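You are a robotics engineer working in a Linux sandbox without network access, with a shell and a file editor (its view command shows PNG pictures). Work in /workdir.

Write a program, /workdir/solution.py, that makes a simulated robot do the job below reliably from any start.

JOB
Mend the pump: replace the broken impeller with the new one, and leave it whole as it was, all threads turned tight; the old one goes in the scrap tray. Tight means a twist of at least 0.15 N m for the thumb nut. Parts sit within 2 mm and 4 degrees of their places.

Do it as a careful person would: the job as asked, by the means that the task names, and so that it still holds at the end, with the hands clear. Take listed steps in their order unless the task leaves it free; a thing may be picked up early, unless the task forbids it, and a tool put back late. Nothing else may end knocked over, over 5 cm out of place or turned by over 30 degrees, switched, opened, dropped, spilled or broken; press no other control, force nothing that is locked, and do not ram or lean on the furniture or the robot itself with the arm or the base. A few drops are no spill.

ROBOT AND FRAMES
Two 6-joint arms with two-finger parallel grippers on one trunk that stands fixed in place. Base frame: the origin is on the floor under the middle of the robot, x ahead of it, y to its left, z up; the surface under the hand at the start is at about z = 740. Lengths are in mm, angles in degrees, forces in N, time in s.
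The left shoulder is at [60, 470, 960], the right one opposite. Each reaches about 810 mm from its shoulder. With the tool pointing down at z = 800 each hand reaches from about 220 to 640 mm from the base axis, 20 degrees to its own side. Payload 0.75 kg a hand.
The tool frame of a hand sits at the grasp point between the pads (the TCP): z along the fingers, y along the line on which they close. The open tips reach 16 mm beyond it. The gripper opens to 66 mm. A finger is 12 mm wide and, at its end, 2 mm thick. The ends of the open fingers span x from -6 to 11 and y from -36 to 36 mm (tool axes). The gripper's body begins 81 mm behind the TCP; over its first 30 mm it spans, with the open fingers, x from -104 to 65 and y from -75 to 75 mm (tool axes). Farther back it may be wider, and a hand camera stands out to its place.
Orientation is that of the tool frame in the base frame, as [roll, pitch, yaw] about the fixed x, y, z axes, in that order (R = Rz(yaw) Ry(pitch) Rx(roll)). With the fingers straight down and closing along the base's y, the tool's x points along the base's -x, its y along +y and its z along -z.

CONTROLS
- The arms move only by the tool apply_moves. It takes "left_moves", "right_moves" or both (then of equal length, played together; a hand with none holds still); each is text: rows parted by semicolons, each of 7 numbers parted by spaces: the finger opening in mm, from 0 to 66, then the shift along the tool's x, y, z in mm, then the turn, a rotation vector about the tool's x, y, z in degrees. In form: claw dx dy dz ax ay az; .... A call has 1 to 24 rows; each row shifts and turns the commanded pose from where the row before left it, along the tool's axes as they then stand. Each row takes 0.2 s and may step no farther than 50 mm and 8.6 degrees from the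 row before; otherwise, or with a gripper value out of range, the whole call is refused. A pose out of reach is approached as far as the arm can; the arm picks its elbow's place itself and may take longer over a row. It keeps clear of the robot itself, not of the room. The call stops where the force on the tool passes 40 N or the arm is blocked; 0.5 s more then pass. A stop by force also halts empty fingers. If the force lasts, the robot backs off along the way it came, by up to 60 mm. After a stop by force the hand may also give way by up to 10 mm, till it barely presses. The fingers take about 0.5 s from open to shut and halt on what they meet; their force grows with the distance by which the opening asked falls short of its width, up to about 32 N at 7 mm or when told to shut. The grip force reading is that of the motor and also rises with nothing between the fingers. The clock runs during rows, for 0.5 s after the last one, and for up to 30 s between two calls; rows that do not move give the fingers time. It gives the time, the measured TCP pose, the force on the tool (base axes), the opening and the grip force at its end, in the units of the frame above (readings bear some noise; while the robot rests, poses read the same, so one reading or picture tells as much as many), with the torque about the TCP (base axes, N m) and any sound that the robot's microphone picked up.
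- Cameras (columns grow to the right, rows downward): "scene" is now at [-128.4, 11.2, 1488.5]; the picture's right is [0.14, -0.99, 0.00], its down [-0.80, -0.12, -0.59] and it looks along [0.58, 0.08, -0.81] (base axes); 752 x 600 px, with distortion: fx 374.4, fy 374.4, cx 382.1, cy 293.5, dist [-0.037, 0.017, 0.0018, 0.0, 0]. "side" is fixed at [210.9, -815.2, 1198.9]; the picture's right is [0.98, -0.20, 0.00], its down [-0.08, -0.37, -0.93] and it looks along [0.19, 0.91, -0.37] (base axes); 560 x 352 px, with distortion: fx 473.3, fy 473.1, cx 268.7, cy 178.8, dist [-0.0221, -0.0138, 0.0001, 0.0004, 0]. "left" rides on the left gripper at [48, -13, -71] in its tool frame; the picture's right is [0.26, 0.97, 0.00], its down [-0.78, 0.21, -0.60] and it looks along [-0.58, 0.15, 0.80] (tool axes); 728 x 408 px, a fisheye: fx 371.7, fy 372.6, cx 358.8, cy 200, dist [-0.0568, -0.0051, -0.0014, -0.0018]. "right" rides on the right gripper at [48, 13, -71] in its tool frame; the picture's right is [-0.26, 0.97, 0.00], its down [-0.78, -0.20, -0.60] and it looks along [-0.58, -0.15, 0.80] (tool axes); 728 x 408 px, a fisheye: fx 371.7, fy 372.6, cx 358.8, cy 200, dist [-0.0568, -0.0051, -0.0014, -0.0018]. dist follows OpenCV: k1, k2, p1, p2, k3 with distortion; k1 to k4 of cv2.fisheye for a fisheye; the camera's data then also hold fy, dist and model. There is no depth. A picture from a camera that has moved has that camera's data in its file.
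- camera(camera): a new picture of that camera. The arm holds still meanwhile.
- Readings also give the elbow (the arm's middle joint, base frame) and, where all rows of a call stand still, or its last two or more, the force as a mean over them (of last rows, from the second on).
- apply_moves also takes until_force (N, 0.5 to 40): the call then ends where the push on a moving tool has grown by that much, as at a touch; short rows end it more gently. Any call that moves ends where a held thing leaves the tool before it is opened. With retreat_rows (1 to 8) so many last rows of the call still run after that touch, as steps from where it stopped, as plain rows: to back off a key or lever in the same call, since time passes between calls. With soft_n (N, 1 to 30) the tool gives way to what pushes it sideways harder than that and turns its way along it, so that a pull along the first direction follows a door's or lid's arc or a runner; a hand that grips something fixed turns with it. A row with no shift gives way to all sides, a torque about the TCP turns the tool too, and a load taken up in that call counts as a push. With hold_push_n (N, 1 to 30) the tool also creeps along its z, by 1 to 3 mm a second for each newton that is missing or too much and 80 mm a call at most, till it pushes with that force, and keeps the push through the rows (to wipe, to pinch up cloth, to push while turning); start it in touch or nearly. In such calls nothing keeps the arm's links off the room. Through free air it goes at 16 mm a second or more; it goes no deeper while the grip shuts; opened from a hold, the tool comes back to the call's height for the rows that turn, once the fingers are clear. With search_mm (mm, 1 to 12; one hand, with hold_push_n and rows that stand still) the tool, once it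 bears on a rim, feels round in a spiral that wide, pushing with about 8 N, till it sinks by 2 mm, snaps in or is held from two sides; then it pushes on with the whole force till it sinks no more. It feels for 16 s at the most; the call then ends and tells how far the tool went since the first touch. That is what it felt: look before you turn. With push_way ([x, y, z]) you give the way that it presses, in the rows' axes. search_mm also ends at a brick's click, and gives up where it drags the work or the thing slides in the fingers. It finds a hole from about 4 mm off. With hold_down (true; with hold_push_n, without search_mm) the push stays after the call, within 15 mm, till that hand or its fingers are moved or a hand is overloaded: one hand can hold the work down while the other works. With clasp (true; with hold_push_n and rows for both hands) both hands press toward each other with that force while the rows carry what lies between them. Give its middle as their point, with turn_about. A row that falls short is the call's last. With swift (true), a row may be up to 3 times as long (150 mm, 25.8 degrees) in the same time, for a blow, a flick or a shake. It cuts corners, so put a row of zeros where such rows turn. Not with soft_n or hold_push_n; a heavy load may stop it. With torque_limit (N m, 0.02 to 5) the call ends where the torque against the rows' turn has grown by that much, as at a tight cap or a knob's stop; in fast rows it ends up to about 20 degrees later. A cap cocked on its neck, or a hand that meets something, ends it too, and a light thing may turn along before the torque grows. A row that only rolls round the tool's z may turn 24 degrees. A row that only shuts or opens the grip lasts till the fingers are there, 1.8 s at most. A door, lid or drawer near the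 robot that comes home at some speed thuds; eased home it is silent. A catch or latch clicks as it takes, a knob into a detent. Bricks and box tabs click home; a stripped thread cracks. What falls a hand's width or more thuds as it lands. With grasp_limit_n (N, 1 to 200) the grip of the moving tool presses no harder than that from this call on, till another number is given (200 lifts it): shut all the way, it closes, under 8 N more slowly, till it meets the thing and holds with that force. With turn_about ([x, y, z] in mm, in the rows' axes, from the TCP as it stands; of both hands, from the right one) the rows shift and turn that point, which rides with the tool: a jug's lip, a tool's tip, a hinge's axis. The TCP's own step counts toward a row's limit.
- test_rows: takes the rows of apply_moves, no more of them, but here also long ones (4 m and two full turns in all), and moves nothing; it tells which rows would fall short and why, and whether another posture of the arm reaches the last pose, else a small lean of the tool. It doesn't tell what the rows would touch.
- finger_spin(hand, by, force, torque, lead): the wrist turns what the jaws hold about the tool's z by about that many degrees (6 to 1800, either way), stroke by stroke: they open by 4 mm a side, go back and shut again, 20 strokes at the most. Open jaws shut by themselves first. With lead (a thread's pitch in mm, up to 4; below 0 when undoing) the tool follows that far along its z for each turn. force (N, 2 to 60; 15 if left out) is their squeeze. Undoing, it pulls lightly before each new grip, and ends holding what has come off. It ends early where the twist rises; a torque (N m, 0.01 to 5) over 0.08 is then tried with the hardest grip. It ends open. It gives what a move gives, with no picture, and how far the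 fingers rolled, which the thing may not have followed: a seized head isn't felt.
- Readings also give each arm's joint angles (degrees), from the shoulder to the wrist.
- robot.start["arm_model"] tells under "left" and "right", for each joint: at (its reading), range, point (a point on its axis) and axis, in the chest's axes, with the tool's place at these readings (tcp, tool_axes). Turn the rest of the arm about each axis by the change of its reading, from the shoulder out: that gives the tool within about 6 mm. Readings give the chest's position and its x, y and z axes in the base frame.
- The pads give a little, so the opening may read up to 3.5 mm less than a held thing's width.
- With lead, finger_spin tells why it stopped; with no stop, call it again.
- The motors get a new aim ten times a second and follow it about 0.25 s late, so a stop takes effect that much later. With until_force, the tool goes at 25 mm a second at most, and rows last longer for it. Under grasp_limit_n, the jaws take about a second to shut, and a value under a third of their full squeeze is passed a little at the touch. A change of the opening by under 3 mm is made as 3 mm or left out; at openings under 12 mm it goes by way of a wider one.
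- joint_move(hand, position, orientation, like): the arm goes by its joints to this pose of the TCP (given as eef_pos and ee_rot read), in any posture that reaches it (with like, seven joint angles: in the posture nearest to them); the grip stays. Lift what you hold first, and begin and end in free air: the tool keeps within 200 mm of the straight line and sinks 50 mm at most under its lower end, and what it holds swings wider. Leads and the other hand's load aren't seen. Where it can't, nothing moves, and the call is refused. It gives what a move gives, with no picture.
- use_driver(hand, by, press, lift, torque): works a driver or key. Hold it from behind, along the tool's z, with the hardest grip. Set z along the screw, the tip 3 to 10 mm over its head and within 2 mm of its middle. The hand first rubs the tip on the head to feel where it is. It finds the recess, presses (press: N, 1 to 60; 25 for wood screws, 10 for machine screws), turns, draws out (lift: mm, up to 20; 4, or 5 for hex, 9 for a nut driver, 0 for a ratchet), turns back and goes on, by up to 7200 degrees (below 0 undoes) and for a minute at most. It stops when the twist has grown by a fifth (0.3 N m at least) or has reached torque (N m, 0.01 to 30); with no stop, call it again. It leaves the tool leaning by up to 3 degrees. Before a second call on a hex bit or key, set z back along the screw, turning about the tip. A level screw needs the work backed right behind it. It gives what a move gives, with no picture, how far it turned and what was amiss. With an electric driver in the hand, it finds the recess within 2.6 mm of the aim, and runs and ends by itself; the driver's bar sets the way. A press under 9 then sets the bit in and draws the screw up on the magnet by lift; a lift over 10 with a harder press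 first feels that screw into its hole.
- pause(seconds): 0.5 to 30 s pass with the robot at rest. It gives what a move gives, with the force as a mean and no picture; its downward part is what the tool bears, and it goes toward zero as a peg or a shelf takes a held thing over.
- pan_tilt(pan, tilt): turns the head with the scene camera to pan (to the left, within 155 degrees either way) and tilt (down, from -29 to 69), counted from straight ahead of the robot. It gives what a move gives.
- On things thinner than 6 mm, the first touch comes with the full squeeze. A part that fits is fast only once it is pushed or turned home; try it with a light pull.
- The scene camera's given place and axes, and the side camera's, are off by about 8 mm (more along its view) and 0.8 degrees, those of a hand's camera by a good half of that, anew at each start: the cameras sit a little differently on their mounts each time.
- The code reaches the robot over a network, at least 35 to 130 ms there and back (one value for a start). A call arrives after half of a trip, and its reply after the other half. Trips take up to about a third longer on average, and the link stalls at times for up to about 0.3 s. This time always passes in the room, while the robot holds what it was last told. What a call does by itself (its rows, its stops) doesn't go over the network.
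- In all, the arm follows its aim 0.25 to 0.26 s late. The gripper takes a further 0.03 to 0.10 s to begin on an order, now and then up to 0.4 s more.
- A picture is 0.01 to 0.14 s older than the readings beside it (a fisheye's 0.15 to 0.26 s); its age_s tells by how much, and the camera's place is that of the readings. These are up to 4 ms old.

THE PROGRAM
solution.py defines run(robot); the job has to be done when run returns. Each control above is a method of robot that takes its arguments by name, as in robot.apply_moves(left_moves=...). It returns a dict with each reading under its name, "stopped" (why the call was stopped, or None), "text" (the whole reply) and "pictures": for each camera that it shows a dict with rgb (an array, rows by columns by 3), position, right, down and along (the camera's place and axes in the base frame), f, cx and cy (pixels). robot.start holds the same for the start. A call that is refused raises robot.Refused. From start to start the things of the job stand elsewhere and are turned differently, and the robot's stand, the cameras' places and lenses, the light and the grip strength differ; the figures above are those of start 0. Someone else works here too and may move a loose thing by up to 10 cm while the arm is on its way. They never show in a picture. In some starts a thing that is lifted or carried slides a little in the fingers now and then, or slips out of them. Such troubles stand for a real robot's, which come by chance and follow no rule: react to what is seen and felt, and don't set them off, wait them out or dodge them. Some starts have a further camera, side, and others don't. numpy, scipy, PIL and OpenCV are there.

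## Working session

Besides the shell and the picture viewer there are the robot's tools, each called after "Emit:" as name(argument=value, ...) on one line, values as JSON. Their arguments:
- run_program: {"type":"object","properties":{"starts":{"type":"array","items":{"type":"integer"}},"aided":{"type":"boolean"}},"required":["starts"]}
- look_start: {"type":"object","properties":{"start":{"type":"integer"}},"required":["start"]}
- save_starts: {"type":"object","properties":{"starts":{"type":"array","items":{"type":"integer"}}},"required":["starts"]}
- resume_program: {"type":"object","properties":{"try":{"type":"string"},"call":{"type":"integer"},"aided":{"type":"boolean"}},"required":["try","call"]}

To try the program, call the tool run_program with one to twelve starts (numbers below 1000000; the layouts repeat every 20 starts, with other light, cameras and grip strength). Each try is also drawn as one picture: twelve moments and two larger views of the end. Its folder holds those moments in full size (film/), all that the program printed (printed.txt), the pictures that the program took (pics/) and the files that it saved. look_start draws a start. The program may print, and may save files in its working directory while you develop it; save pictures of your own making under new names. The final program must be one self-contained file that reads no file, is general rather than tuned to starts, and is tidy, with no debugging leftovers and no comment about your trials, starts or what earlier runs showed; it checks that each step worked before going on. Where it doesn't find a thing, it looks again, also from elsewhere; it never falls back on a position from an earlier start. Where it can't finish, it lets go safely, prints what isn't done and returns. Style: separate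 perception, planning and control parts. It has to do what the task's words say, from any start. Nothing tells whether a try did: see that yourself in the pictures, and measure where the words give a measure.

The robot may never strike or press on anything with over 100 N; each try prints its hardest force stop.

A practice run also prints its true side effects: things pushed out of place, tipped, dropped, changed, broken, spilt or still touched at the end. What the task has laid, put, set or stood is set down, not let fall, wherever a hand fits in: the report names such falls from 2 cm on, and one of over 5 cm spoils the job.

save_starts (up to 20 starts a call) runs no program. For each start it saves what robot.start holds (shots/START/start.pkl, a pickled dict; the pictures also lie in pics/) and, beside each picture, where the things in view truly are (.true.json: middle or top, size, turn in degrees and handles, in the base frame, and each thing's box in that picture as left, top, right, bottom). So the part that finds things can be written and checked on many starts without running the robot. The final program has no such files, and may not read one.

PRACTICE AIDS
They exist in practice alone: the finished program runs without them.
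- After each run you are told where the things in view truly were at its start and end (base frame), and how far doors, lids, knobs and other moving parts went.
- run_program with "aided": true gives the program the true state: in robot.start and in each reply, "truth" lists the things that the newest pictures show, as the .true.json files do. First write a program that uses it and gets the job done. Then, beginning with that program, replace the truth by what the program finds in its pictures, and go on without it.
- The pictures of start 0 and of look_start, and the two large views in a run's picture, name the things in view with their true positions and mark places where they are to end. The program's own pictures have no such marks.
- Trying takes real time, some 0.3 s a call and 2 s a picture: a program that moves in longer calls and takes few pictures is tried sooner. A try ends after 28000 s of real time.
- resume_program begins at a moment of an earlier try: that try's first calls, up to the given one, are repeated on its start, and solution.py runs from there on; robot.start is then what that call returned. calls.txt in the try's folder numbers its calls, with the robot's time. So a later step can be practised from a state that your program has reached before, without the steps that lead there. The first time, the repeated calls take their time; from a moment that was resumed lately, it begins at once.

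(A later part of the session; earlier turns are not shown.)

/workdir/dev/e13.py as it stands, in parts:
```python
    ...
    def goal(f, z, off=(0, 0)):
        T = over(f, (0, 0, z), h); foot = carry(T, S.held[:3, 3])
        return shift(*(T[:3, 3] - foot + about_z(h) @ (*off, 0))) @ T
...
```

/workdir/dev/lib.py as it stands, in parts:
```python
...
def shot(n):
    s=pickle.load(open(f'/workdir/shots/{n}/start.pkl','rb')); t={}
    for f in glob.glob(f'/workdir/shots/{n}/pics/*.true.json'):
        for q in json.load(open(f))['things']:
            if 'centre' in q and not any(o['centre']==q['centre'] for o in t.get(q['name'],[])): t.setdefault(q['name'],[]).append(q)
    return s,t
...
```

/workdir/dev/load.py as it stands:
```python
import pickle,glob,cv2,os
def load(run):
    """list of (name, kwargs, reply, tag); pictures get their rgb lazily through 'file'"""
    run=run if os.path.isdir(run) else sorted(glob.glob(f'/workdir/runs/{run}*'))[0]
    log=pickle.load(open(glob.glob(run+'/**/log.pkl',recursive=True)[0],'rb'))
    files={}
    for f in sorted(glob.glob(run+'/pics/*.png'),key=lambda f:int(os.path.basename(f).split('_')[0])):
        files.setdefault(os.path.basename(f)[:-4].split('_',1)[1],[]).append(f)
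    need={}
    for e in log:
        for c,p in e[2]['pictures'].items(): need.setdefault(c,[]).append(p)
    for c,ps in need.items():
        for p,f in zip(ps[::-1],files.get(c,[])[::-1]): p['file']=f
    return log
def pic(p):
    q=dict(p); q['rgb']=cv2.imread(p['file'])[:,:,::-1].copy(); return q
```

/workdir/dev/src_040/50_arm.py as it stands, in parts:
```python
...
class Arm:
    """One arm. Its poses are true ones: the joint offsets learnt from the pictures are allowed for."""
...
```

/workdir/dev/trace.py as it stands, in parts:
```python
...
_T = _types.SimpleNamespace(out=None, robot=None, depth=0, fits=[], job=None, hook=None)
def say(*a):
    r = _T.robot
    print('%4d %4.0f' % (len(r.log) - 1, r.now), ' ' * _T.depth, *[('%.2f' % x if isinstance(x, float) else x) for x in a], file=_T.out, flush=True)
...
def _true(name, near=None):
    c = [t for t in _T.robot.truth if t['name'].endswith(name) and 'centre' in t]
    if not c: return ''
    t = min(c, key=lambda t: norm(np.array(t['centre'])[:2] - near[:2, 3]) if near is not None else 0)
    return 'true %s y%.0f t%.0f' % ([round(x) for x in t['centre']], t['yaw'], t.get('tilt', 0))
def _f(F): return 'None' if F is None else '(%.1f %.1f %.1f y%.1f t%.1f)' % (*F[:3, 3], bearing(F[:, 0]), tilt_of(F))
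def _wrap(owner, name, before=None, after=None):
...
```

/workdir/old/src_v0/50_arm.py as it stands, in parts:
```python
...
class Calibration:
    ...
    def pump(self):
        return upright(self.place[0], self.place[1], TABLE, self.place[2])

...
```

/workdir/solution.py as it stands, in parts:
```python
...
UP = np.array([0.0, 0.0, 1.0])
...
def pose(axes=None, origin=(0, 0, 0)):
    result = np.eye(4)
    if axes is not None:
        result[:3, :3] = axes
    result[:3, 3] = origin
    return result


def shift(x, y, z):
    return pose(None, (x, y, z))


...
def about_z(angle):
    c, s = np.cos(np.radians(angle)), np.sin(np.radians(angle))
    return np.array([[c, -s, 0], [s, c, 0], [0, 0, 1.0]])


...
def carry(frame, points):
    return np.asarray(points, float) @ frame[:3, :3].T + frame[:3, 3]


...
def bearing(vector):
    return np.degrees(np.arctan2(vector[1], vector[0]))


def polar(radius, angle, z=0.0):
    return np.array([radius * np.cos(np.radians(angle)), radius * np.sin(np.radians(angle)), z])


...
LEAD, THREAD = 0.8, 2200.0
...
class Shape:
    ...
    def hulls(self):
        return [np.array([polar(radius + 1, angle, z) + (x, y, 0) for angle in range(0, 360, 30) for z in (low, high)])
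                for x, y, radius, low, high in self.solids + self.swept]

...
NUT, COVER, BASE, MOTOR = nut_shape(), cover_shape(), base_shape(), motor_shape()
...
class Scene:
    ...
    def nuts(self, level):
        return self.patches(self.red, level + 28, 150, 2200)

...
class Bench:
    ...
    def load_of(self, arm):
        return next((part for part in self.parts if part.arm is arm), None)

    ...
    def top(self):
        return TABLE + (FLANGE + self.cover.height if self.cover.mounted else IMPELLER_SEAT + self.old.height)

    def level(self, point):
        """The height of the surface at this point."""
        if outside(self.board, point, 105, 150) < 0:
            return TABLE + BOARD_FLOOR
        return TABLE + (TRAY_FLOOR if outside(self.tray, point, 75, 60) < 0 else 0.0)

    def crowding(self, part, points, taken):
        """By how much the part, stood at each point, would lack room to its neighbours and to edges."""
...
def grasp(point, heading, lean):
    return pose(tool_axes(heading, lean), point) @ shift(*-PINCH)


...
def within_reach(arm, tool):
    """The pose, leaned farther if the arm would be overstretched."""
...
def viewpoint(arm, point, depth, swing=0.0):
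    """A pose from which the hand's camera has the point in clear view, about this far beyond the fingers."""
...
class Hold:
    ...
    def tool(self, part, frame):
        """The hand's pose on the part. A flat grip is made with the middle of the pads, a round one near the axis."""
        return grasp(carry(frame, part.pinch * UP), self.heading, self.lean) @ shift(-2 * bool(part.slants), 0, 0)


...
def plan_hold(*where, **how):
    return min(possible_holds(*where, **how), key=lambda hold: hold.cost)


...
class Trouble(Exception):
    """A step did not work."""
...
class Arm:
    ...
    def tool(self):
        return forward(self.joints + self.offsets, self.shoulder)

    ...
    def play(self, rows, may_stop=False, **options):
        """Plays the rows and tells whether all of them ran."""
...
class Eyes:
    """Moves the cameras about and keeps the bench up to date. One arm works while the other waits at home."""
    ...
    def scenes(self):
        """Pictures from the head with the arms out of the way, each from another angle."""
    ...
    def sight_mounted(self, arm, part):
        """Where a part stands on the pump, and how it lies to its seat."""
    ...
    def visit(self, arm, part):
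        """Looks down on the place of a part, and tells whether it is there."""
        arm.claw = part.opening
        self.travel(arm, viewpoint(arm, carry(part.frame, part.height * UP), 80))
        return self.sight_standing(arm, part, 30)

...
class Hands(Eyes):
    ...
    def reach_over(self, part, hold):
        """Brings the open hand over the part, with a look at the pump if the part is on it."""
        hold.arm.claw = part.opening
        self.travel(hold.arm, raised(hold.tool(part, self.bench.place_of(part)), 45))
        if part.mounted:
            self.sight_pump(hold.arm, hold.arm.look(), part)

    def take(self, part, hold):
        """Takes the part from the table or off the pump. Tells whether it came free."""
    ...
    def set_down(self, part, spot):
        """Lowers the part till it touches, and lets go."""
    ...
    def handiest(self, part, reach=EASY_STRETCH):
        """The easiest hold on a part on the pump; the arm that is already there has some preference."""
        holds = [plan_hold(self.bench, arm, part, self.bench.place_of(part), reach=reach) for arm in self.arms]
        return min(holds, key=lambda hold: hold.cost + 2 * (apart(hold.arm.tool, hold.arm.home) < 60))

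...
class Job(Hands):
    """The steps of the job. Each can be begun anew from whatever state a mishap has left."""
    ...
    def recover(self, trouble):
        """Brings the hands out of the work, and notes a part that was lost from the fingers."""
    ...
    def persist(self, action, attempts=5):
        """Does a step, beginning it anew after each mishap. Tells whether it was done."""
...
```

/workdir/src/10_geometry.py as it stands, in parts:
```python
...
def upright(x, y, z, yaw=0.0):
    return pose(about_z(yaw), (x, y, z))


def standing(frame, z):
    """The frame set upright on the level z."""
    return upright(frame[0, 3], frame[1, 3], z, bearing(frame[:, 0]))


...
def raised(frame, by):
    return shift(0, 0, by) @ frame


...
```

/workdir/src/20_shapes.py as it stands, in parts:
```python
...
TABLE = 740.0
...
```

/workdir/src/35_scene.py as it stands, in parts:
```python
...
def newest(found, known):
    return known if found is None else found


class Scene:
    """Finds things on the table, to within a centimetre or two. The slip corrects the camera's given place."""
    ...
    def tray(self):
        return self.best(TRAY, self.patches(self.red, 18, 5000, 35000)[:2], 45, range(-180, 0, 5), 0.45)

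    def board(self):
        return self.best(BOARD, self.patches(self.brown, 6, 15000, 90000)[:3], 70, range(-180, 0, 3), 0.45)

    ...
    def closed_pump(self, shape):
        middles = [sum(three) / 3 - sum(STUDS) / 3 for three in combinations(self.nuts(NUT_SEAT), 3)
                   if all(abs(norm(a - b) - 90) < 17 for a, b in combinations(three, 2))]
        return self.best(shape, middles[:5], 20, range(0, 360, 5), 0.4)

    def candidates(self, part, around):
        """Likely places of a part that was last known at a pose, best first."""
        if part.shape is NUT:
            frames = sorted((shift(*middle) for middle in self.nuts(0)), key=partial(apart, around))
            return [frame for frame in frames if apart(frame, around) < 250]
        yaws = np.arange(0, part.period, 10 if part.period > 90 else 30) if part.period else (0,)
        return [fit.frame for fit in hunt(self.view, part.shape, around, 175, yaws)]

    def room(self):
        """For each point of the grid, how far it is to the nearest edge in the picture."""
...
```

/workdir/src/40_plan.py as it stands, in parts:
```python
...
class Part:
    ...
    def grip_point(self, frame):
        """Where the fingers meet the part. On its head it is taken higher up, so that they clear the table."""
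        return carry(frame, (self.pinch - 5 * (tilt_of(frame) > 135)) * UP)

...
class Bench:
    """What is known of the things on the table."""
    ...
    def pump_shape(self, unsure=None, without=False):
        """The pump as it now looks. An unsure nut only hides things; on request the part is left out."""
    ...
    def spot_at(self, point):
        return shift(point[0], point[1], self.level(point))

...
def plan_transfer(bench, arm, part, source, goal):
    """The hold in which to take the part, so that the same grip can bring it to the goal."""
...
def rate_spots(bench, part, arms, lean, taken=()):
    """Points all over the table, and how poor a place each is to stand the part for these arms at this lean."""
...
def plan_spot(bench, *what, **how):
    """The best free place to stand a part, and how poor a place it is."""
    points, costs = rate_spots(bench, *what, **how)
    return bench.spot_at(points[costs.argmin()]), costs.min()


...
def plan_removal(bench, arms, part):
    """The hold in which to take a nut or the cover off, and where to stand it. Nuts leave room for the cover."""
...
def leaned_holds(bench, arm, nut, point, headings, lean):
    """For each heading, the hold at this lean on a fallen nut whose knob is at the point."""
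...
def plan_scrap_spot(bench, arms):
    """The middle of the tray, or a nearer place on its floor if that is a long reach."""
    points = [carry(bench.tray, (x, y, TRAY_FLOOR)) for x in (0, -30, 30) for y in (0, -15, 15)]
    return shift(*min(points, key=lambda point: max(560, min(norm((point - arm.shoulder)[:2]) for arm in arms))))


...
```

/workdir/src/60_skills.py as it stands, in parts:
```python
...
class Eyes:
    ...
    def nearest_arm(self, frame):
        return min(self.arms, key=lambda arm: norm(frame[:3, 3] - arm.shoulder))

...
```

```bash
cd /workdir && cat dev/trace.py dev/build.py dev/b.sh && echo ------- && cat dev/e16.py && ls dev && ls runs | tail -15
```

```text
import pickle as _pk, traceback as _tb, time as _time, types as _types
np.set_printoptions(precision=1, suppress=True, linewidth=200)
_T = _types.SimpleNamespace(out=None, robot=None, depth=0, fits=[], job=None, hook=None)
def say(*a):
    r = _T.robot
    print('%4d %4.0f' % (len(r.log) - 1, r.now), ' ' * _T.depth, *[('%.2f' % x if isinstance(x, float) else x) for x in a], file=_T.out, flush=True)
class _Log:
    def __init__(s, robot):
        s._r = robot; s.start = robot.start; s.Refused = robot.Refused; s.now = 0; s.truth = robot.start.get('truth', [])
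        s.log = [('start', {}, s._slim(robot.start), None)]
    def _slim(s, r):
        o = {k: v for k, v in r.items() if k != 'pictures'}
        o['pictures'] = {c: {k: v for k, v in p.items() if k != 'rgb'} for c, p in r.get('pictures', {}).items()}
        return o
    def __getattr__(s, name):
        f = getattr(s._r, name)
        def g(**kw):
            try: r = f(**kw)
            except s.Refused as e:
                s.log.append((name, kw, {'refused': str(e), 'pictures': {}}, None)); say('REFUSED', e); raise
            s.log.append((name, kw, s._slim(r), None)); s.now = r.get('time', s.now)
            if name == 'camera': s.truth = r.get('truth', [])
            odd = [l for l in r.get('text', '').split('\n') if 'heard' in l or 'out of reach' in l]
            if r.get('stopped') or odd: say('!!', str(r.get('stopped'))[:70], *[o[:90] for o in odd])
            return r
        return g
def _true(name, near=None):
    c = [t for t in _T.robot.truth if t['name'].endswith(name) and 'centre' in t]
    if not c: return ''
    t = min(c, key=lambda t: norm(np.array(t['centre'])[:2] - near[:2, 3]) if near is not None else 0)
    return 'true %s y%.0f t%.0f' % ([round(x) for x in t['centre']], t['yaw'], t.get('tilt', 0))
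def _f(F): return 'None' if F is None else '(%.1f %.1f %.1f y%.1f t%.1f)' % (*F[:3, 3], bearing(F[:, 0]), tilt_of(F))
def _wrap(owner, name, before=None, after=None):
    get, put = (owner.__getitem__, owner.__setitem__) if isinstance(owner, dict) else (lambda n: getattr(owner, n), lambda n, v: setattr(owner, n, v))
    f = get(name)
    def g(*a, **k):
        if before: say(name, *before(*a, **k)); _T.depth += 1
        n = len(_T.robot.log)
        try: r = f(*a, **k)
        finally:
            if before: _T.depth -= 1
        _T.calls = len(_T.robot.log) - n
        if after: say(name + '>', *after(r, *a, **k))
        return r
    put(name, g)
def _fit(tag):
    def after(r, view, shape, expected, *a):
        if isinstance(shape, Part):
            expected = expected @ shape.held if tag == 'held' else expected; name = shape.name; shape = shape.shape
        else: name = 'motor'
        if _T.hook: _T.hook(tag, view, shape, expected, r)
        return '%.2f/%d' % (r.share, r.count), 'd', step_of(inv(expected) @ r.frame), _f(r.frame), _true(name, r.frame)
    return after
def _hold(h): return '%s h%.0f l%.0f c%.1f' % (h.arm.side, h.heading, h.lean, h.cost)
def _arm(a): return 'p', carry(a.tool, PINCH), 'F', np.array(a.reply[a.side + '_force']), 'tw %.2f gap %.1f' % (a.twist, a.gap)
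def instrument():
    G = globals()
    _wrap(G, 'see_pump', after=_fit('pump')); _wrap(G, 'see_held', after=_fit('held')); _wrap(G, 'see_standing', after=_fit('standing'))
    _wrap(G, 'find_fingers', after=lambda r, v, t, g: ('%.2f/%d' % (r.share, r.count), step_of(inv(t) @ r.frame)))
    _wrap(G, 'plan_sweep', after=lambda r, *a: (np.array(r),))
    _wrap(Calibration, 'forget_pump', after=lambda *a: ())
    _wrap(Arm, 'settle', after=lambda r, a, t, point=PINCH, *x, **k: ('n%d' % (_T.calls // 3), carry(a.tool, point) - carry(t, point), 'reach %.0f' % stretch(a, t)))
    _wrap(Arm, 'grip', after=lambda r, a, *x, **k: _arm(a))
    _wrap(Eyes, 'survey', after=lambda r, j: ('pump', _f(j.bench.pump), 'board', _f(j.bench.board), _true('board'), 'tray', _f(j.bench.tray), _true('tray')))
    _wrap(Eyes, 'calibrate', lambda j, a: (a.side,), lambda r, j, a: (a.offsets, _f(j.bench.pump)))
    _wrap(Eyes, 'align_head', after=lambda r, j: (j.slip,))
    _wrap(Eyes, 'sight_mounted', after=lambda r, j, a, p: (p.name, r[1], _true(p.name, r[0])))
    _wrap(Eyes, 'sight_tray', after=lambda r, j, a: (r, _f(j.bench.tray), _true('tray')))
    for n in ('search','find_lost'): _wrap(Eyes, n, lambda j, p: (p.name,))
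    _wrap(Eyes, 'find_pump', lambda j: ())
    _wrap(Hands, 'take', lambda j, p, h: (p.name, _hold(h)), lambda r, j, p, h: (r, *_arm(h.arm)))
    _wrap(Hands, 'set_down', lambda j, p, s: (p.name, _f(s)))
    _wrap(Hands, 'let_go', lambda j, p: _arm(p.arm))
    _wrap(Hands, 'dock', lambda j, p: (p.name, 'lean %.0f' % lean_of(p)))
    _wrap(Hands, 'sight_both', after=lambda r, j, p: (step_of(inv(p.hover) @ r[1]),))
    _wrap(Hands, 'height_of', after=lambda r, j, p: (r, *_arm(p.arm)))
    _wrap(Hands, 'press_home', lambda j, p: ()); _wrap(Arm, 'press', after=lambda r, a, f: (r, *_arm(a)))
    _wrap(Hands, 'stroke', after=lambda r, j, n, a, s, ang, *k: ('%.0f undone %.0f' % (ang, n.undone), *_arm(a)))
    _wrap(Hands, 'try_twist', after=lambda r, j, n, a, m: (float(r), *_arm(a)))
    _wrap(Job, 'recover', lambda j, t: ('*****', t))
    for n in ('remove', 'mount'): _wrap(Job, n, lambda j, p: ('=====', p.name))
    _wrap(Job, 'scrap', lambda j: ('=====',))
_run = run
def run(robot, out='dev.txt', dump=True):
    _T.out = open(out, 'w'); _T.robot = w = _Log(robot); instrument()
    try:
        _run(w)
        r = w.camera(camera='scene'); say('END', *[(t['name'], t['centre'], t['yaw'], t.get('tilt')) for t in w.truth if 'centre' in t and any(x in t['name'] for x in ('pump m', 'pump c', 'nut', 'imp', 'tray'))])
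    except Exception:
        print(_tb.format_exc()[-600:]); say(_tb.format_exc())
    finally:
        if dump: _pk.dump(w.log, open('log.pkl', 'wb'))
import sys,glob
s=''.join(open(f).read() for f in sorted(glob.glob('/workdir/src/*.py')))
for f in sys.argv[1:]: s+='\n\n'+open(f).read()
open('/workdir/solution.py','w').write(s.rstrip('\n')+'\n')
#!/bin/bash
cd /workdir; python3 dev/build.py dev/trace.py && python3 -m py_compile solution.py
-------
def T_(name,near): 
    c=[t for t in _T.robot.truth if t['name'].endswith(name) and 'centre' in t]
    return min(c,key=lambda t:norm(np.array(t['centre'])[:2]-near[:2,3])) if c else None
def e_tight(j):
    b=j.bench; nut=b.nuts[1]; arm=j.handiest(nut).arm
    def lean(l): j.handiest=lambda p,reach=0: plan_hold(b,arm,nut,b.place_of(nut),l,reach=STEADY_STRETCH)
    def yaw(tag,*a):
        arm.picture(); n,p=T_('nut',b.place_of(nut)),T_('motor',b.pump); say('##',tag,n and p and wrap(n['yaw']-p['yaw']),*a)
    def back():
        nut.undone=0; j.unscrew(nut,90)
    def curve(gs):
        lean(0); g=j.strokes(nut)
        for force in gs:
            _,lo,mid,hi=next(g); arm.roll_to(mid-24,33); arm.roll(12,33,rate=4); f=arm.twist; arm.roll(24,0,rate=4,grasp_limit_n=force); tw=arm.twist-f; gf=arm.reply[arm.side+'_finger_force']; arm.grip(33); yaw('grip %d'%force,tw,gf)
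        j.leave_nut(arm,mid)
    lean(0); j.reach_over(nut,j.handiest(nut)); yaw('initial'); curve((8,14)); 
    g=j.strokes(nut); _,lo,mid,hi=next(g); j.stroke(nut,arm,mid+30,-60,32); j.leave_nut(arm,mid); yaw('undone')
    curve((8,8,8,8,12,12,16,16,22,22,32,32))
    for l in (22,12,22):
        lean(l); back(); yaw('undone at lean %d'%l); j.screw_tight(nut); yaw('tight at lean %d'%l); curve((14,22,32))
def e_drop(j,seed):
    b=j.bench; rnd=np.random.default_rng(seed)
    def drop(part,where):
        arm=part.arm
        if where=='pump': arm.move(within_reach(arm,hand_at(b,part,shift(*rnd.normal(0,1.5,2),rnd.uniform(3,40))@b.pump@part.hover))) if apart(arm.tool,b.pump)<70 else j.travel(arm,hand_at(b,part,shift(*rnd.normal(0,1.5,2),rnd.uniform(3,40))@b.pump@part.hover)); arm.grip(part.opening)
        else:
            spot=plan_spot(b,part,[arm],lean_of(part))[0]; j.travel(arm,hand_at(b,part,raised(spot,110 if where=='high' else 35)))
            v=arm.aim[:3,:3].T@polar(rnd.uniform(0,12),rnd.uniform(0,360)); arm.play([(0,*v,0,0,0),(part.opening,*v,0,0,0),(part.opening,*v,0,0,0)],may_stop=True); arm.wanted=arm.joints
        last=arm.tool@part.held; part.arm=None; part.frame=standing(last,740); arm.grip(66); j.robot.pause(seconds=2)
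        arm.move(within_reach(arm,raised(arm.tool,40))); next(j.scenes()); calls=[len(j.robot.log)-1]
        c=[t for t in _T.robot.truth if t['name']==(part.name if part is not b.cover else 'pump cover') and not any(norm(np.array(t['centre'])[:2]-b.place_of(o)[:2,3])<(5 if o.mounted else 12) and abs(t['centre'][2]-b.place_of(o)[2,3]-18)<(8 if o.mounted else 20) for o in b.nuts if o is not part and part in b.nuts)]
        say('##DROP',part.name,where,_f(last),[(t['centre'],t['yaw'],t.get('tilt')) for t in c]); cams=[]
        if c:
            p=np.array(c[0]['centre']); arm=min(j.arms,key=lambda a:norm(p-a.shoulder)); part.frame=shift(p[0],p[1],740)
            for depth,swing in ((150,0),(100,45),(100,-45)):
                j.travel(arm,viewpoint(arm,p,depth,swing)); v=arm.look(); cams.append((len(j.robot.log)-1,v.camera,cv2.imencode('.png',v.blind)[1]))
            D.append(dict(name=part.name,where=where,last=last,true=c[0],scene=calls[0],slip=j.slip,cams=cams,pump=b.pump,board=b.board,tray=b.tray,parts=[(o.name,o.mounted,o.frame) for o in b.parts],index=b.parts.index(part))); _pk.dump(D,open('drops.pkl','wb'))
    D=[]; W=list(rnd.permutation(['high','low','pump']))
    def grab(part):
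        if part in b.nuts: j.unscrew(part,THREAD+60)
        j.survey(); j.take(part,plan_removal(b,j.arms,part)[0] if part is not b.old else j.handiest(part))
    for part,w in ((b.nuts[1],'high'),(b.nuts[2],'low'),(b.nuts[0],'pump'),(b.cover,('high','low','pump')[seed%3]),(b.old,W[1]),(b.new,W[2])):
        try:
            if part is b.new: j.fetch(part,b.pump@part.hover)
            elif part is b.old and W[0]=='cover': continue
            else: grab(part)
            drop(part,w)
            if part is b.cover and w=='pump': W[0]='cover'; W[2]='high'
        except (Trouble,j.robot.Refused) as t: say('TROUBLE',t); j.recover(None)
def _run(robot):
    j=Job(robot); j.prepare(); x,y=j.bench.pump[:2,3]
    if x<338 and y<8 and bearing(j.bench.pump[:,0])>-105 and x>322: e_tight(j)
    else: e_drop(j,int(abs(x*7+y*3)))
armdata.pkl
armfit.py
b.sh
base0.py
build.py
bundle.py
calls.py
dbg.py
e1.py
e10.py
e11.py
e12.py
e13.py
e14.py
e15.py
e16.py
e2.py
e3.py
e4.py
e5.py
e6.py
e7.py
e8.py
e9.py
ed.py
f1.py
f2.py
fingerfit.py
fingerfit2.py
held.py
impfit.py
kin.py
lib.py
load.py
logwrap.py
map.py
mock.py
mont.py
mounts.pkl
o.sh
plans.py
pumpfit.py
pumpfit2.py
replay.py
rplans.py
slides.py
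src_040
stage.py
t1.py
t2.py
t3.py
tight.py
trace.py
vis0.py
039_start6
039_start8
039_start9
040_start21
040_start22
040_start23
040_start25
040_start26
040_start30
040_start31
040_start35
040_start36
040_start37
040_start38
040_start39
```

```bash
cd /workdir && cat dev/mock.py dev/plans.py dev/lib.py
```

```text
"""Dry run with an ideal arm and mocked perception, to catch plain errors."""
import sys; sys.path.insert(0,'/workdir/dev')
exec(open('/workdir/dev/lib.py').read())
exec(open('/workdir/dev/trace.py').read())
s,t=shot(int(sys.argv[1]))
class Fake:
    class Refused(Exception): pass
    def __init__(f):
        f.start=s; f.r={k:v for k,v in s.items() if k!='pictures'}; f.r.update(stopped=None,text='',time=0)
        f.T={a:pose(Rotation.from_euler('xyz',s[a+'_ee_rot'],degrees=True).as_matrix(),s[a+'_eef_pos']) for a in('left','right')}
        f.M={a:inv(f.T[a])@View(s['pictures'][a]).camera for a in f.T}
    def rep(f,dt):
        for a,T in f.T.items(): f.r[a+'_eef_pos']=T[:3,3].copy(); f.r[a+'_ee_rot']=Rotation.from_matrix(T[:3,:3]).as_euler('xyz',degrees=True)
        f.r['time']+=dt; return dict(f.r)
    def apply_moves(f,**k):
        a='left' if 'left_moves' in k else 'right'; rows=np.array([[float(x) for x in r.split()] for r in k[a+'_moves'].split(';')])
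        for r in rows:
            assert norm(r[1:4])<=50 and (norm(r[4:])<=8.6 or abs(r[6])<=24)
            if not ('until_force' in k or _T.stuck): f.T[a]=f.T[a]@step(r[1:])
        _T.stuck=max(0,_T.stuck-1) if 'until_force' not in k else 2
        f.r[a+'_finger_gap']=rows[-1][0] or _T.width; f.r[a+'_torque']=f.T[a][:3,2]*(0.4 if rows[-1][0]==0 else .1)
        sh=np.array([60,470 if a=='left' else -470,960.]); j=backward(f.T[a],sh); d=norm(carry(f.T[a],(0,0,-HAND))-sh)
        if d>596 or j[4]<12 or abs(j[5])>172: say('LIMIT',d,j)
        return f.rep(.5+.2*len(rows))
    def joint_move(f,hand,position,orientation,like): f.T[hand]=pose(Rotation.from_euler('xyz',orientation,degrees=True).as_matrix(),position); return f.rep(.9)
    def pause(f,seconds): return f.rep(seconds)
    def pan_tilt(f,**k): return f.rep(1)
    def camera(f,camera):
        p=dict(s['pictures'][camera])
        if camera!='scene': C=f.T[camera]@f.M[camera]; p.update(position=C[:3,3],right=C[:3,0],down=C[:3,1],along=C[:3,2])
        return {'pictures':{camera:p}}
_T.stuck=0; _T.width=23; Arm.FRICTION=Arm.FRICTION*0; Arm.TRIM=Arm.TRIM*0
ok=lambda F:Fit(F,.9,100,np.eye(6)*.1)
see_pump=lambda v,sh,e:ok(e); see_standing=lambda v,p,e,r:ok(e); see_held=lambda v,p,t:ok(t@p.held); find_fingers=lambda v,t,g:ok(t)
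see_seated=lambda v,p,sh,e:ok(raised(e,p.rise)); locate=lambda v,sh,e,d,*a:ok(e); Eyes.sight_tray=lambda j,a:True
_take=Hands.take
def take(j,p,h):
    _T.width=p.width; r=_take(j,p,h); return r
Hands.take=take
_st=Hands.strokes
def st(j,n): _T.width=23; return _st(j,n)
Hands.strokes=st
Hands.height_of=lambda j,p: max(p.rest,(inv(j.bench.pump)@p.arm.tool@p.held)[2,3])
if 'scrap tray' not in t: Scene.tray=lambda s:upright(540,-260,TABLE,-90)
run(Fake(),'/tmp/mock.txt',False); print(_T.robot.now,len(_T.robot.log),sum(e[0]=='camera' for e in _T.robot.log))
import sys,time,types; sys.path.insert(0,'/workdir/dev')
from lib import *
ims=[]
for n in range(20):
    s,t=shot(n); rb=types.SimpleNamespace(start=s); arms=[Arm(rb,'left'),Arm(rb,'right')]
    B=Bench(); S=Scene(s['pictures']['scene'],(0,0,0)); B.pump=S.closed_pump(B.pump_shape()); B.board=S.board(); B.tray=newest(S.tray(),upright(540,-260,TABLE,-90)); B.room=S.room(); o=''; t0=time.time()
    B.new.frame=standing(S.candidates(B.new,raised(B.board,6))[0],TABLE+6)
    im=S.view.sample(S.view.rgb,S.ground)[...,::-1].copy(); im[B.room==0]//=2
    def mark(F,r,c): cv2.circle(im,(int((F[1,3]+600)/3),int((F[0,3]-180)/3)),int(r/3),c,2)
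    for p in B.nuts:
        h=min((plan_hold(B,a,p,B.place_of(p),reach=STEADY_STRETCH) for a in arms),key=lambda h:h.cost); lo,hi=plan_sweep(B,p,h.arm,h.tool(p,B.place_of(p))); o+=' %s%2.0f:%3.0f'%(h.arm.side[0],h.lean,hi-lo)
    o+=' |'
    for p in B.nuts+[B.cover]:
        h,sp=plan_removal(B,arms,p); sf=plan_spot(B,p,[h.arm],h.lean)[1]; p.mounted=False; p.frame=sp; mark(sp,p.radius,(0,255,0) if h.arm.side=='left' else (255,128,0)); o+=' %s%2.0f/%2.0f'%(h.arm.side[0],h.lean,sf)
    for p,goal in ((B.old,plan_scrap_spot(B,arms)),(B.new,B.pump@B.new.hover)):
        o+=' |'
        for k in range(3):
            h,sp=plan_route(B,arms,p,goal); o+=' %s%2.0f/%2.0f'%(h.arm.side[0],h.lean,h.cost); p.mounted=False
            if sp is None: break
            p.frame=sp@pose(about_z(bearing(sp[:3,3]-h.arm.shoulder))); mark(sp,24,(0,255,255) if p is B.new else (255,0,255))
        p.frame=goal
    B.new.mounted=True; o+=' |'
    for p in [B.cover]+B.nuts:
        h,sp=plan_route(B,arms,p,B.pump@p.hover); o+=' %s%2.0f/%2.0f%s'%(h.arm.side[0],h.lean,h.cost,'' if sp is None else 'R'); p.mounted=True
    print('%2d'%n,o,'%.0fs'%(time.time()-t0)); ims.append(im[::-1,::-1][30:,50:370])
cv2.imwrite('view/m.jpg',np.vstack([np.hstack(ims[k:k+5]) for k in range(0,20,5)]))
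import glob,pickle,json,sys,os
sys.path.insert(0,'/workdir/dev')
exec(''.join(open(f).read() for f in sorted(glob.glob('/workdir/src/*.py'))))
from load import *
np.set_printoptions(precision=2, suppress=True, linewidth=200)
def shot(n):
    s=pickle.load(open(f'/workdir/shots/{n}/start.pkl','rb')); t={}
    for f in glob.glob(f'/workdir/shots/{n}/pics/*.true.json'):
        for q in json.load(open(f))['things']:
            if 'centre' in q and not any(o['centre']==q['centre'] for o in t.get(q['name'],[])): t.setdefault(q['name'],[]).append(q)
    return s,t
def overlay(view, items, sc=2):
    im = cv2.resize(view.rgb[:, :, ::-1], None, fx=sc, fy=sc, interpolation=cv2.INTER_CUBIC)
    for k, (shape, frame) in enumerate(items):
        P, px, n = view.outline(shape, frame)
        for p in px[view.shows(px)]:
            q = (p + .5) * sc - .5
            cv2.circle(im, (int(q[0] * 16), int(q[1] * 16)), 16, [(0, 255, 0), (255, 255, 0), (0, 255, 255)][k % 3], -1, cv2.LINE_AA, 4)
    return im
def fits_of(run):
    return pickle.load(open(sorted(glob.glob('/workdir/runs/'+run))[0]+'/fits.pkl','rb'))
def view_of(f):
    v=View(pic(f['pic'])); v.camera=f['camera'].copy(); v.blind=cv2.imdecode(f['blind'],0); sh=Shape(); vars(sh).update(f['shape']); return v,sh
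def crop(v,im,F,w=130,h=110,sc=2):
    c=(v.pixels(carry(F,(0,0,12)))*sc).astype(int); im=cv2.copyMakeBorder(im,400,400,400,400,0); return im[c[1]+400-h*sc:c[1]+400+h*sc,c[0]+400-w*sc:c[0]+400+w*sc]
def sheet(ims,cols,name='view/m.jpg'):
    ims=list(ims)+[ims[0]*0]*(-len(ims)%cols); cv2.imwrite('/workdir/'+name,np.vstack([np.hstack(ims[k:k+cols]) for k in range(0,len(ims),cols)]),[cv2.IMWRITE_JPEG_QUALITY,88])
def label(im,t): im=np.ascontiguousarray(im); cv2.putText(im,t,(4,16),0,.5,(0,0,0),3); cv2.putText(im,t,(4,16),0,.5,(0,255,255),1); return im
```

```bash
cd /workdir && sed -i "s/lambda j, p, s: (p.name, _f(s)))/lambda j, p, s, **k: (p.name, _f(s)))/" dev/trace.py && (time python3 dev/mock.py 3) 2>&1 | tail -20 & cd /workdir && python3 dev/plans.py; wait
```

```text
Done: find the things.
Done: take off thumb nut 1.
Done: take off thumb nut 2.
Done: take off thumb nut 3.
Done: take off the cover.
Done: put the broken impeller in the scrap tray.
Done: press the new impeller on.
Done: put the cover on.
Done: screw thumb nut 1 tight.
Done: screw thumb nut 2 tight.
Done: screw thumb nut 3 tight.
946.6999999999935 817 95

real	0m20.865s
user	0m20.398s
sys	0m0.295s
 0  l 0: 55 l 0:105 r 0:105 | l 0/ 1 l 0/ 1 r 0/ 1 r 0/ 1 | r 0/ 0 | l 0/ 0 | r 0/ 2 l 0/ 0 l 0/ 0 r 0/ 0 8s
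 1  l 0: 70 l 0:105 r 0:105 | l 0/ 1 l 0/ 1 r 0/ 1 l 0/ 1 | r 0/ 0 | l 0/ 1 | l 0/ 1 l 0/ 0 l 0/ 0 r 0/ 0 9s
 2  r14: 50 r 3: 40 r 0:105 | r12/ 1 r 1/ 1 r 0/ 1 r 0/ 1 | r13/13 | l28/33 | r 0/ 2 r12/12 r 1/ 1 r 0/ 0 15s
 3  r 0: 70 r 0: 55 r 0:105 | r 0/ 1 r 0/ 1 r 0/ 1 r 0/ 1 | r 0/ 0 | l 0/ 1 r 0/ 2 | r 0/ 3 r 0/ 1 r 0/ 0 r 0/ 0 9s
 4  r14: 45 l 5:100 r 0:105 | r10/ 1 r 2/ 1 r 0/ 1 l18/ 8 | r 0/ 0 | l16/16 | l18/19 r10/10 r 2/ 3 r 0/ 0 12s
 5  r 4: 40 r14: 45 r 0:105 | r 3/ 1 r10/ 1 r 0/ 1 r 0/ 1 | r 0/ 1 | l 0/ 1 r 5/ 6 | r 0/ 2 r 3/ 3 r10/10 r 0/ 0 11s
 6  l 0: 70 l 0:105 l 0: 55 | l 0/ 1 l 0/ 1 l 0/ 1 l 0/ 1 | l 8/ 8 r 0/ 0 | l 0/ 2 | l 0/ 1 l 0/ 0 l 0/ 0 l 0/ 0 12s
 7  r10: 50 l 3: 90 r 0:105 | r 7/ 1 l 1/ 1 r 0/ 1 r 0/ 1 | r 0/ 0 | l 0/ 1 r 0/ 1 | r 0/ 2 r 7/ 7 l 1/ 1 r 0/ 0 10s
 8  r 0: 65 l 0:105 r 0:105 | r 0/ 1 r 0/ 1 r 0/ 1 l 3/ 1 | r 0/ 0 | l 1/ 1 | l 4/ 6 r 0/ 0 r 0/ 0 r 0/ 0 7s
 9  r 0: 70 r 0: 65 r 0:105 | r 0/ 1 r 0/ 1 r 0/ 1 r 0/ 1 | r 0/ 0 | l16/17 | r 0/ 2 r 0/ 0 r 0/ 0 r 0/ 0 9s
10  l22: 55 l 0:100 r 3: 95 | l19/ 1 l 0/ 1 r 1/ 1 r16/ 1 | l 7/ 7 r 0/ 0 | l 6/ 7 | r16/18 l19/19 l 0/ 0 r 1/ 1 18s
11  r22: 45 r 0: 90 r 6:140 | r20/ 1 r 0/ 1 r 4/ 1 r 7/ 1 | r 6/ 6 | l 0/ 0 r 5/ 6 | r 7/ 8 r20/20 r 0/ 0 r 4/ 4 13s
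12  r 0: 60 r 0: 60 r 0:105 | r 0/ 1 r 0/ 1 r 0/ 1 r 0/ 2 | r 0/ 0 | l 0/ 1 r11/11 | r 0/ 2 r 0/ 0 r 0/ 0 r 0/ 0 11s
13  l13: 45 l 0:105 l 0: 95 | l11/ 1 l 0/ 1 l 0/ 1 l 0/ 1 | l 0/ 0 r 4/ 4 | l 0/ 0 | l 0/ 2 l11/11 l 0/ 0 l 0/ 1 15s
14  l12: 50 l 0:105 l 2: 55 | l 9/ 1 l 0/ 1 l 0/ 1 l10/ 3 | l 0/ 0 r 0/ 0 | l 0/ 1 | l 6/ 8 l 9/ 9 l 0/ 0 l 0/ 0 11s
15  l16: 70 l 0:105 r 9:325 | l10/ 1 l 0/ 1 r 6/ 1 l 8/ 1 | l 7/ 7 r 0/ 0 | l 6/ 7 | l 8/ 9 l10/10 l 0/ 0 r 6/ 6 16s
16  r 5: 50 r 0:100 r 0:105 | r 3/ 1 r 0/ 1 r 0/ 1 r 0/ 2 | r 0/ 0 | l 0/ 1 r 0/ 2 | r 0/ 2 r 3/ 3 r 0/ 0 r 0/ 0 11s
17  r 7: 50 l 0:105 r 0:105 | r 5/ 1 l 0/ 1 r 0/ 1 r 0/ 1 | r 0/ 0 | l 5/ 6 | r 0/ 1 r 5/ 5 l 0/ 0 r 0/ 0 8s
18  l 0: 65 l 0:105 l 0: 70 | l 0/ 1 l 0/ 1 l 0/ 1 l 0/ 1 | l 0/ 0 r 0/ 0 | l 0/ 1 | l 0/ 2 l 0/ 0 l 0/ 0 l 0/ 0 12s
19  l 0: 70 l 0:105 r 0:105 | l 0/ 1 l 0/ 1 r 0/ 1 l 0/ 1 | r 0/ 0 | l 0/ 0 | l 0/ 1 l 0/ 0 l 0/ 0 r 0/ 0 7s
```

```bash
cd /workdir && grep -E "^ *[0-9]+ +[0-9]+ +(take|set_down|dock|mount|remove|scrap|recover|search) " runs/040_start22/dev.txt | cut -c1-120; grep -E " take " runs/038_start9/dev.txt runs/038_start4/dev.txt | cut -c1-120 | grep imp
```

```text
  40   48  remove ===== thumb nut
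 447  526   take thumb nut right h41 l14 c14.0
 465  544   set_down thumb nut (426.0 -276.0 740.0 y0.0 t0.0)
 477  558  remove ===== thumb nut
 896 1046   take thumb nut right h39 l3 c3.3
 914 1065   set_down thumb nut (504.0 -318.0 740.0 y0.0 t0.0)
 926 1079  remove ===== thumb nut
 991 1190   take thumb nut right h40 l0 c0.0
1012 1212   set_down thumb nut (588.0 -294.0 740.0 y0.0 t0.0)
1024 1225  remove ===== cover
1029 1231   take cover right h44 l3 c3.0
1046 1250   set_down cover (516.0 -222.0 740.0 y0.0 t0.0)
1058 1263  scrap =====
1062 1267   take broken impeller right h45 l16 c16.0
1082 1292   set_down broken impeller (654.7 -254.4 744.0 y0.0 t0.0)
1103 1315  mount ===== new impeller
1103 1315   search new impeller
1110 1324   take new impeller left h256 l31 c32.5
1128 1348   dock new impeller lean 31
1172 1397  mount ===== cover
1175 1400   take cover right h32 l4 c4.1
1190 1417   dock cover lean 4
1216 1439  mount ===== thumb nut
1220 1449   take thumb nut right h28 l15 c15.0
1238 1474   dock thumb nut lean 14
1643 1960  mount ===== thumb nut
1648 1966   take thumb nut right h19 l4 c4.3
1663 1983   dock thumb nut lean 3
1878 2251  mount ===== thumb nut
1883 2257   take thumb nut right h18 l0 c0.0
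1898 2274   dock thumb nut lean 4
runs/038_start9/dev.txt: 405  604   take broken impeller right h51 l0 c0.0
runs/038_start9/dev.txt: 451  659   take new impeller left h-11 l17 c17.5
runs/038_start4/dev.txt: 740  930   take broken impeller right h42 l0 c0.1
runs/038_start4/dev.txt: 784  982   take new impeller left h327 l17 c17.1
```

```bash
cd /workdir && cat > /tmp/p2.py <<'EOF'
import sys,time,types; sys.path.insert(0,'/workdir/dev')
from lib import *
for n in (2,):
    s,t=shot(n); rb=types.SimpleNamespace(start=s); arms=[Arm(rb,'left'),Arm(rb,'right')]
    B=Bench(); S=Scene(s['pictures']['scene'],(0,0,0)); B.pump=S.closed_pump(B.pump_shape()); B.board=S.board(); B.tray=newest(S.tray(),upright(540,-260,TABLE,-90)); B.room=S.room(); o=''; t0=time.time()
    B.new.frame=standing(S.candidates(B.new,raised(B.board,6))[0],TABLE+6)
    print(B.pump[:3,3],B.new.frame[:3,3],t['new impeller'][0]['centre'])
    for p in B.nuts+[B.cover]:
        h,sp=plan_removal(B,arms,p); p.mounted=False; p.frame=sp; print(sp[:3,3])
    B.old.mounted=False; B.old.frame=plan_scrap_spot(B,arms)
    part=B.new; goal=B.pump@part.hover
    def easiest(start, end): return min((plan_transfer(B, arm, part, start, end) for arm in arms), key=lambda hold: hold.cost)
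    for lean in (0,6,12,18,24):
        spot,poor=plan_spot(B,part,arms,lean); a,b=easiest(part.frame,spot),easiest(spot,goal); print(lean,spot[:3,3],poor,a.arm.side,a.lean,a.cost,b.arm.side,b.lean,b.cost)
EOF
python3 /tmp/p2.py
```

```text
[460.82 -72.19 740.  ] [504.71 207.87 746.  ] [500.0, 193.0, 757.0]
[ 426. -288.  740.]
[ 570. -288.  740.]
[ 474. -324.  740.]
[ 498. -234.  740.]
0 [420.  18. 740.] 81.50424483952942 left 0.0 0.2397360994305342 left 28.0 28.770563376299624
6 [420.  18. 740.] 56.84270985124489 left 0.0 0.2397360994305342 left 28.0 28.770563376299624
12 [420.  18. 740.] 45.36263287999658 left 0.0 0.2397360994305342 left 28.0 28.770563376299624
18 [420.  18. 740.] 45.36263287999658 left 0.0 0.2397360994305342 left 28.0 28.770563376299624
24 [444.  66. 746.] 36.55673364903322 left 0.0 0.8397360994305342 left 28.0 28.87077305662815
```

```bash
cd /workdir && python3 - <<'EOF'
import sys; sys.path.insert(0,'/workdir/dev')
from lib import *
o={}
for n in range(20):
    s,t=shot(n); k=[x for x in t if 'motor' in x][0]; o[n]=tuple(round(x) for x in t[k][0]['centre'][:2])
print(o); print(list(t))
EOF
for r in runs/040_start*; do echo $r $(grep -E "END" $r/dev.txt | cut -c1-10); done; grep -n "nut" runs/040_start21/dev.txt | grep -v stroke | tail -30 | cut -c1-200
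```

```text
{0: (335, 4), 1: (314, 7), 2: (468, -80), 3: (418, -97), 4: (424, -44), 5: (489, -101), 6: (369, 68), 7: (425, -45), 8: (331, -42), 9: (387, -74), 10: (453, 27), 11: (550, -130), 12: (414, -94), 13: (422, 57), 14: (431, 67), 15: (441, 19), 16: (414, -89), 17: (356, -40), 18: (386, 67), 19: (330, 19)}
['pump motor', 'pump cover', 'new impeller', 'thumb nut', 'broken impeller', 'scrap tray', 'brown plug', 'blue plug', 'green plug', 'black plug', 'pump leaflet', 'brown parts board']
runs/040_start21 924 1226
runs/040_start22 2018 2441
runs/040_start23 1196 1560
runs/040_start25 2011 2681
runs/040_start26 1079 1487
runs/040_start30 2158 2770
runs/040_start31 2395 3198
runs/040_start35 1430 1914
runs/040_start36 1198 1547
runs/040_start37 1388 1835
runs/040_start38 1388 1774
runs/040_start39 1144 1473
98: 231  332   sight_mounted> thumb nut [-0.2  0.3 -1.  -0.1 -0.   0. ] true [308, -44, 831] y-73 t0
109: 256  370   sight_mounted> thumb nut [ 0.  -0.6  3.6  0.  -0.   0. ] true [307, -44, 832] y-131 t0
116: 270  395   sight_mounted> thumb nut [-0.2 -0.3  2.3  0.2 -0.1  0. ] true [307, -44, 834] y145 t0
128: 303  447   sight_mounted> thumb nut [-0.1 -0.3  4.1  0.1 -0.   0. ] true [307, -45, 836] y-29 t0
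132: 311  458   take thumb nut right h60 l0 c0.0
136: 319  465    sight_mounted> thumb nut [ 0.1  0.   4.2  0.  -0.  -0. ] true [307, -45, 836] y85 t0
141: 329  476   set_down thumb nut (462.0 -186.0 740.0 y0.0 t0.0)
262: 580  743  mount ===== thumb nut
264: 585  751   take thumb nut left h-45 l0 c0.4
271: 600  767   dock thumb nut lean 1
290: 627  793   sight_mounted> thumb nut [ 0.3 -0.   5.   0.2 -0.   0. ] true [364, 22, 836] y26 t0
298: 646  830   sight_mounted> thumb nut [ 0.4 -0.2  3.5  0.1  0.  -0. ] true [364, 22, 834] y148 t0
304: 658  848   sight_mounted> thumb nut [0.2 0.3 0.6 0.1 0.1 0. ] true [364, 22, 833] y-171 t0
318: 686  888   sight_mounted> thumb nut [ 0.3 -0.2  1.4  0.1  0.1  0. ] true [364, 23, 832] y-28 t0
326: 703  915   sight_mounted> thumb nut [ 0.3 -0.2  0.6  0.1 -0.1 -0. ] true [364, 23, 831] y-13 t0
332: 717  932   sight_mounted> thumb nut [ 0.2  0.   0.2 -0.1  0.1 -0. ] true [364, 23, 831] y-14 t0
333: 717  932  mount ===== thumb nut
335: 722  939   take thumb nut left h-50 l0 c0.2
339: 728  945  recover ***** the thumb nut is gone
342: 733  952  mount ===== thumb nut
344: 736  955   search thumb nut
357: 818 1068  recover ***** the thumb nut is nowhere to be seen
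360: 823 1076  mount ===== thumb nut
362: 830 1085   search thumb nut
366: 850 1112   take thumb nut right h26 l30 c30.6
371: 864 1134  mount ===== thumb nut
373: 869 1143   search thumb nut
380: 891 1173  mount ===== thumb nut
384: 897 1188   search thumb nut
400: 924 1226  END ('pump motor', [314.0, 8.0, 784.0], -72.0, 0) ('pump cover', [326.0, 9.0, 835.0], -72.0, 0) ('new impeller', [314.0, 8.0, 822.0], -149.0, 0) ('thumb nut', [364.0, 23.0, 831.0], -14.
```

```bash
cd /workdir && cat > dev/e17.py <<'EOF'
LAYOUTS={0: (335, 4), 1: (314, 7), 2: (468, -80), 3: (418, -97), 4: (424, -44), 5: (489, -101), 6: (369, 68), 7: (425, -45), 8: (331, -42), 9: (387, -74), 10: (453, 27), 11: (550, -130), 12: (414, -94), 13: (422, 57), 14: (431, 67), 15: (441, 19), 16: (414, -89), 17: (356, -40), 18: (386, 67), 19: (330, 19)}
def layout(robot):
    p=[t['centre'] for t in robot.start['truth'] if t['name']=='pump motor'][0]
    return min(LAYOUTS,key=lambda n:norm(np.array(LAYOUTS[n])-p[:2]))
def census(j,tag):
    next(j.scenes()); say('##',tag,*[(t['name'][:8],[round(x) for x in t['centre']],round(t.get('tilt',0))) for t in _T.robot.truth if 'centre' in t and any(x in t['name'] for x in ('pump m','pump c','nut','imp'))])
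def slip(arm,part,v=(0,0,0)):
    say('## SLIP',part.name,_f(arm.tool@part.held))
    v=arm.aim[:3,:3].T@np.array(v,float); arm.play([(0,*v,0,0,0),(part.opening,*v,0,0,0),(part.opening,*v,0,0,0),(part.opening,0,0,0,0,0,0),(part.opening,0,0,0,0,0,0),(0,0,0,0,0,0,0),(0,0,0,0,0,0,0),(0,0,0,0,0,0,0)],may_stop=True); arm.wanted=arm.joints
    raise Trouble('the held thing left the tool')
def arm_drop(j,part,how,rnd):
    """Arms a one-shot mishap."""
    b=j.bench
    if how in('transit','lift'):
        def travel(arm,goal):
            if b.load_of(arm) is not part: return Eyes.travel(j,arm,goal)
            del j.travel
            if how=='transit':
                mid=arm.tool.copy(); s=rnd.uniform(.45,.9); mid[:2,3]+=s*(goal-mid)[:2,3]; mid[2,3]=max(mid[2,3],b.top()+22+part.pinch+12); Eyes.travel(j,arm,mid)
                slip(arm,part,polar(8,bearing(goal[:3,3]-mid[:3,3])))
            slip(arm,part)
        j.travel=travel
    if how=='hover':
        def lower(p,goal):
            del j.lower; slip(p.arm,p)
        j.lower=lower
def tip(j,nut,rnd,head=False):
    """Leaves the parked nut lying somewhere near, as if someone had moved it."""
    b=j.bench; belief=nut.frame.copy(); arm=j.nearest_arm(nut.frame)
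    def lay(lean):
        pts,costs=rate_spots(b,nut,[arm],20); d=norm(pts[:,:2]-belief[:2,3],axis=1); costs=costs+np.abs(d-rnd.uniform(40,90))*.2+rnd.uniform(0,1,len(d)); spot=b.spot_at(pts[costs.argmin()])
        h=min(leaned_holds(b,arm,nut,carry(spot,14*UP),np.arange(0,360,15),lean),key=lambda h:h.cost+rnd.uniform(0,2))
        F=grasp(spot[:3,3],h.heading,lean)@nut.held; F=raised(F,spot[2,3]-carry(F,np.vstack(NUT.hulls()))[:,2].min()); j.set_down(nut,F,any_yaw=False)
    j.visit(arm,nut,nut.frame); j.take(nut,plan_hold(b,arm,nut,nut.frame,15)); lay(-28)
    if head and nut.fallen:
        knob=bearing(nut.frame[:,2]); p=nut.grip_point(nut.frame)
        h=min([h for a in j.arms for h in list(leaned_holds(b,a,nut,p,[knob],36))+list(leaned_holds(b,a,nut,p,[knob+180],-30))],key=lambda h:h.cost)
        if h.cost<12: arm=h.arm; j.take(nut,h); lay(-30 if h.lean>0 else 40)
    census(j,'tipped'); nut.frame=belief
def fake(F,rnd,far=80): 
    return shift(*polar(far,rnd.uniform(0,360)))@F@pose(about_z(rnd.uniform(-25,25)))
def fake_part(j,part,rnd):
    b=j.bench
    for _ in range(200):
        F=fake(part.frame,rnd); F[2,3]=b.level(F[:3,3])
        if b.crowding(part,F[None,:3,3],[])[0]<(3 if part is not b.cover else 25) and norm(F[:2,3])>290: say('## FAKE',part.name,_f(part.frame),'->',_f(F)); part.frame=F; return
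def do(j,tag,action):
    t=_T.robot.now; say('## BEGIN',tag); ok=j.persist(action,j.recover); say('## RESULT',tag,ok,'%.0f s'%(_T.robot.now-t)); print('##',tag,ok)
    vars(j).pop('travel',None); vars(j).pop('lower',None)
    return ok
def e_nuts(j,rnd,k):
    b=j.bench; nut=b.nuts[k]; j.screw_tight=lambda n:j.sight_mounted(*(j.handiest(n).arm,n)) if not j.reach_over(n,j.handiest(n)) else None
    trials=['transit','side','head','lift','hover','transit2']; trials=[trials[i] for i in rnd.permutation(6)]
    for how in trials:
        if _T.robot.now>1500: return
        if how in('transit','lift'): arm_drop(j,nut,how,rnd)
        if not do(j,'remove '+how,partial(j.remove,nut)): return
        if how in('side','head'): 
            try: tip(j,nut,rnd,how=='head')
            except Trouble as t: say('## TIP FAILED',t); j.recover(t)
        if how=='hover': arm_drop(j,nut,how,rnd)
        if how=='transit2': arm_drop(j,nut,'transit',rnd)
        if not do(j,'mount '+how,partial(j.mount,nut)): return
        nut.undone=THREAD+60
def e_rest(j,rnd,v):
    b=j.bench
    for k,n in enumerate(b.nuts):
        if k==2 and v==0: b.pump=fake(b.pump,rnd); say('## FAKE pump')
        if not do(j,'nut',partial(j.remove,n)): return
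    arm_drop(j,b.cover,('transit','lift','none')[v],rnd)
    if not do(j,'cover off',partial(j.remove,b.cover)): return
    if v==1: b.pump=fake(b.pump,rnd); say('## FAKE pump')
    arm_drop(j,b.old,('lift','transit','none')[v],rnd)
    if v==2:
        def sight_tray(arm):
            del j.sight_tray; b.tray=fake(b.tray,rnd,70); say('## FAKE tray'); j.travel(arm,within_reach(arm,viewpoint(arm,carry(b.tray,15*UP),150))); return j.sight_tray(arm)
        j.sight_tray=sight_tray
    if not do(j,'scrap',j.scrap): return
    arm_drop(j,b.new,('hover','transit','transit')[v],rnd)
    if not do(j,'new',partial(j.mount,b.new)): return
    if v==2:
        def dock(p):
            del j.dock; b.pump=fake(b.pump,rnd); say('## FAKE pump'); j.dock(p)
        j.dock=dock
    if v!=1: fake_part(j,b.cover,rnd)
    else: arm_drop(j,b.cover,'hover',rnd)
    if not do(j,'cover on',partial(j.mount,b.cover)): return
    fake_part(j,b.nuts[1],rnd); do(j,'nut on',partial(j.mount,b.nuts[1]))
def _run(robot):
    n=layout(robot); j=Job(robot); rnd=np.random.default_rng(n+100); do(j,'prepare',j.prepare)
    rest={0:0,1:1,19:2,18:0,9:1,8:2}
    if n in rest: e_rest(j,rnd,rest[n])
    else: e_nuts(j,rnd,{6:1,13:1,14:1,15:1,10:1}.get(n,2))
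    j.persist(j.withdraw); census(j,'end')
EOF
python3 - <<'EOF'
import re
s=open('/workdir/dev/trace.py').read()
s=s.replace("    _wrap(Eyes, 'find_pump', lambda j: ())\n","""    _wrap(Eyes, 'find_pump', lambda j: (), lambda r, j: (_f(j.bench.pump), _true('motor')))
    _wrap(Eyes, 'sight_loose', after=lambda r, j, a, p, e, rad: (r, p.name, 'at', _f(e), '->', _f(p.frame), _true(p.name, e)))
""")
open('/workdir/dev/trace.py','w').write(s)
EOF
python3 dev/build.py dev/trace.py dev/e17.py && python3 -m py_compile solution.py
```

```text
(no output)
```

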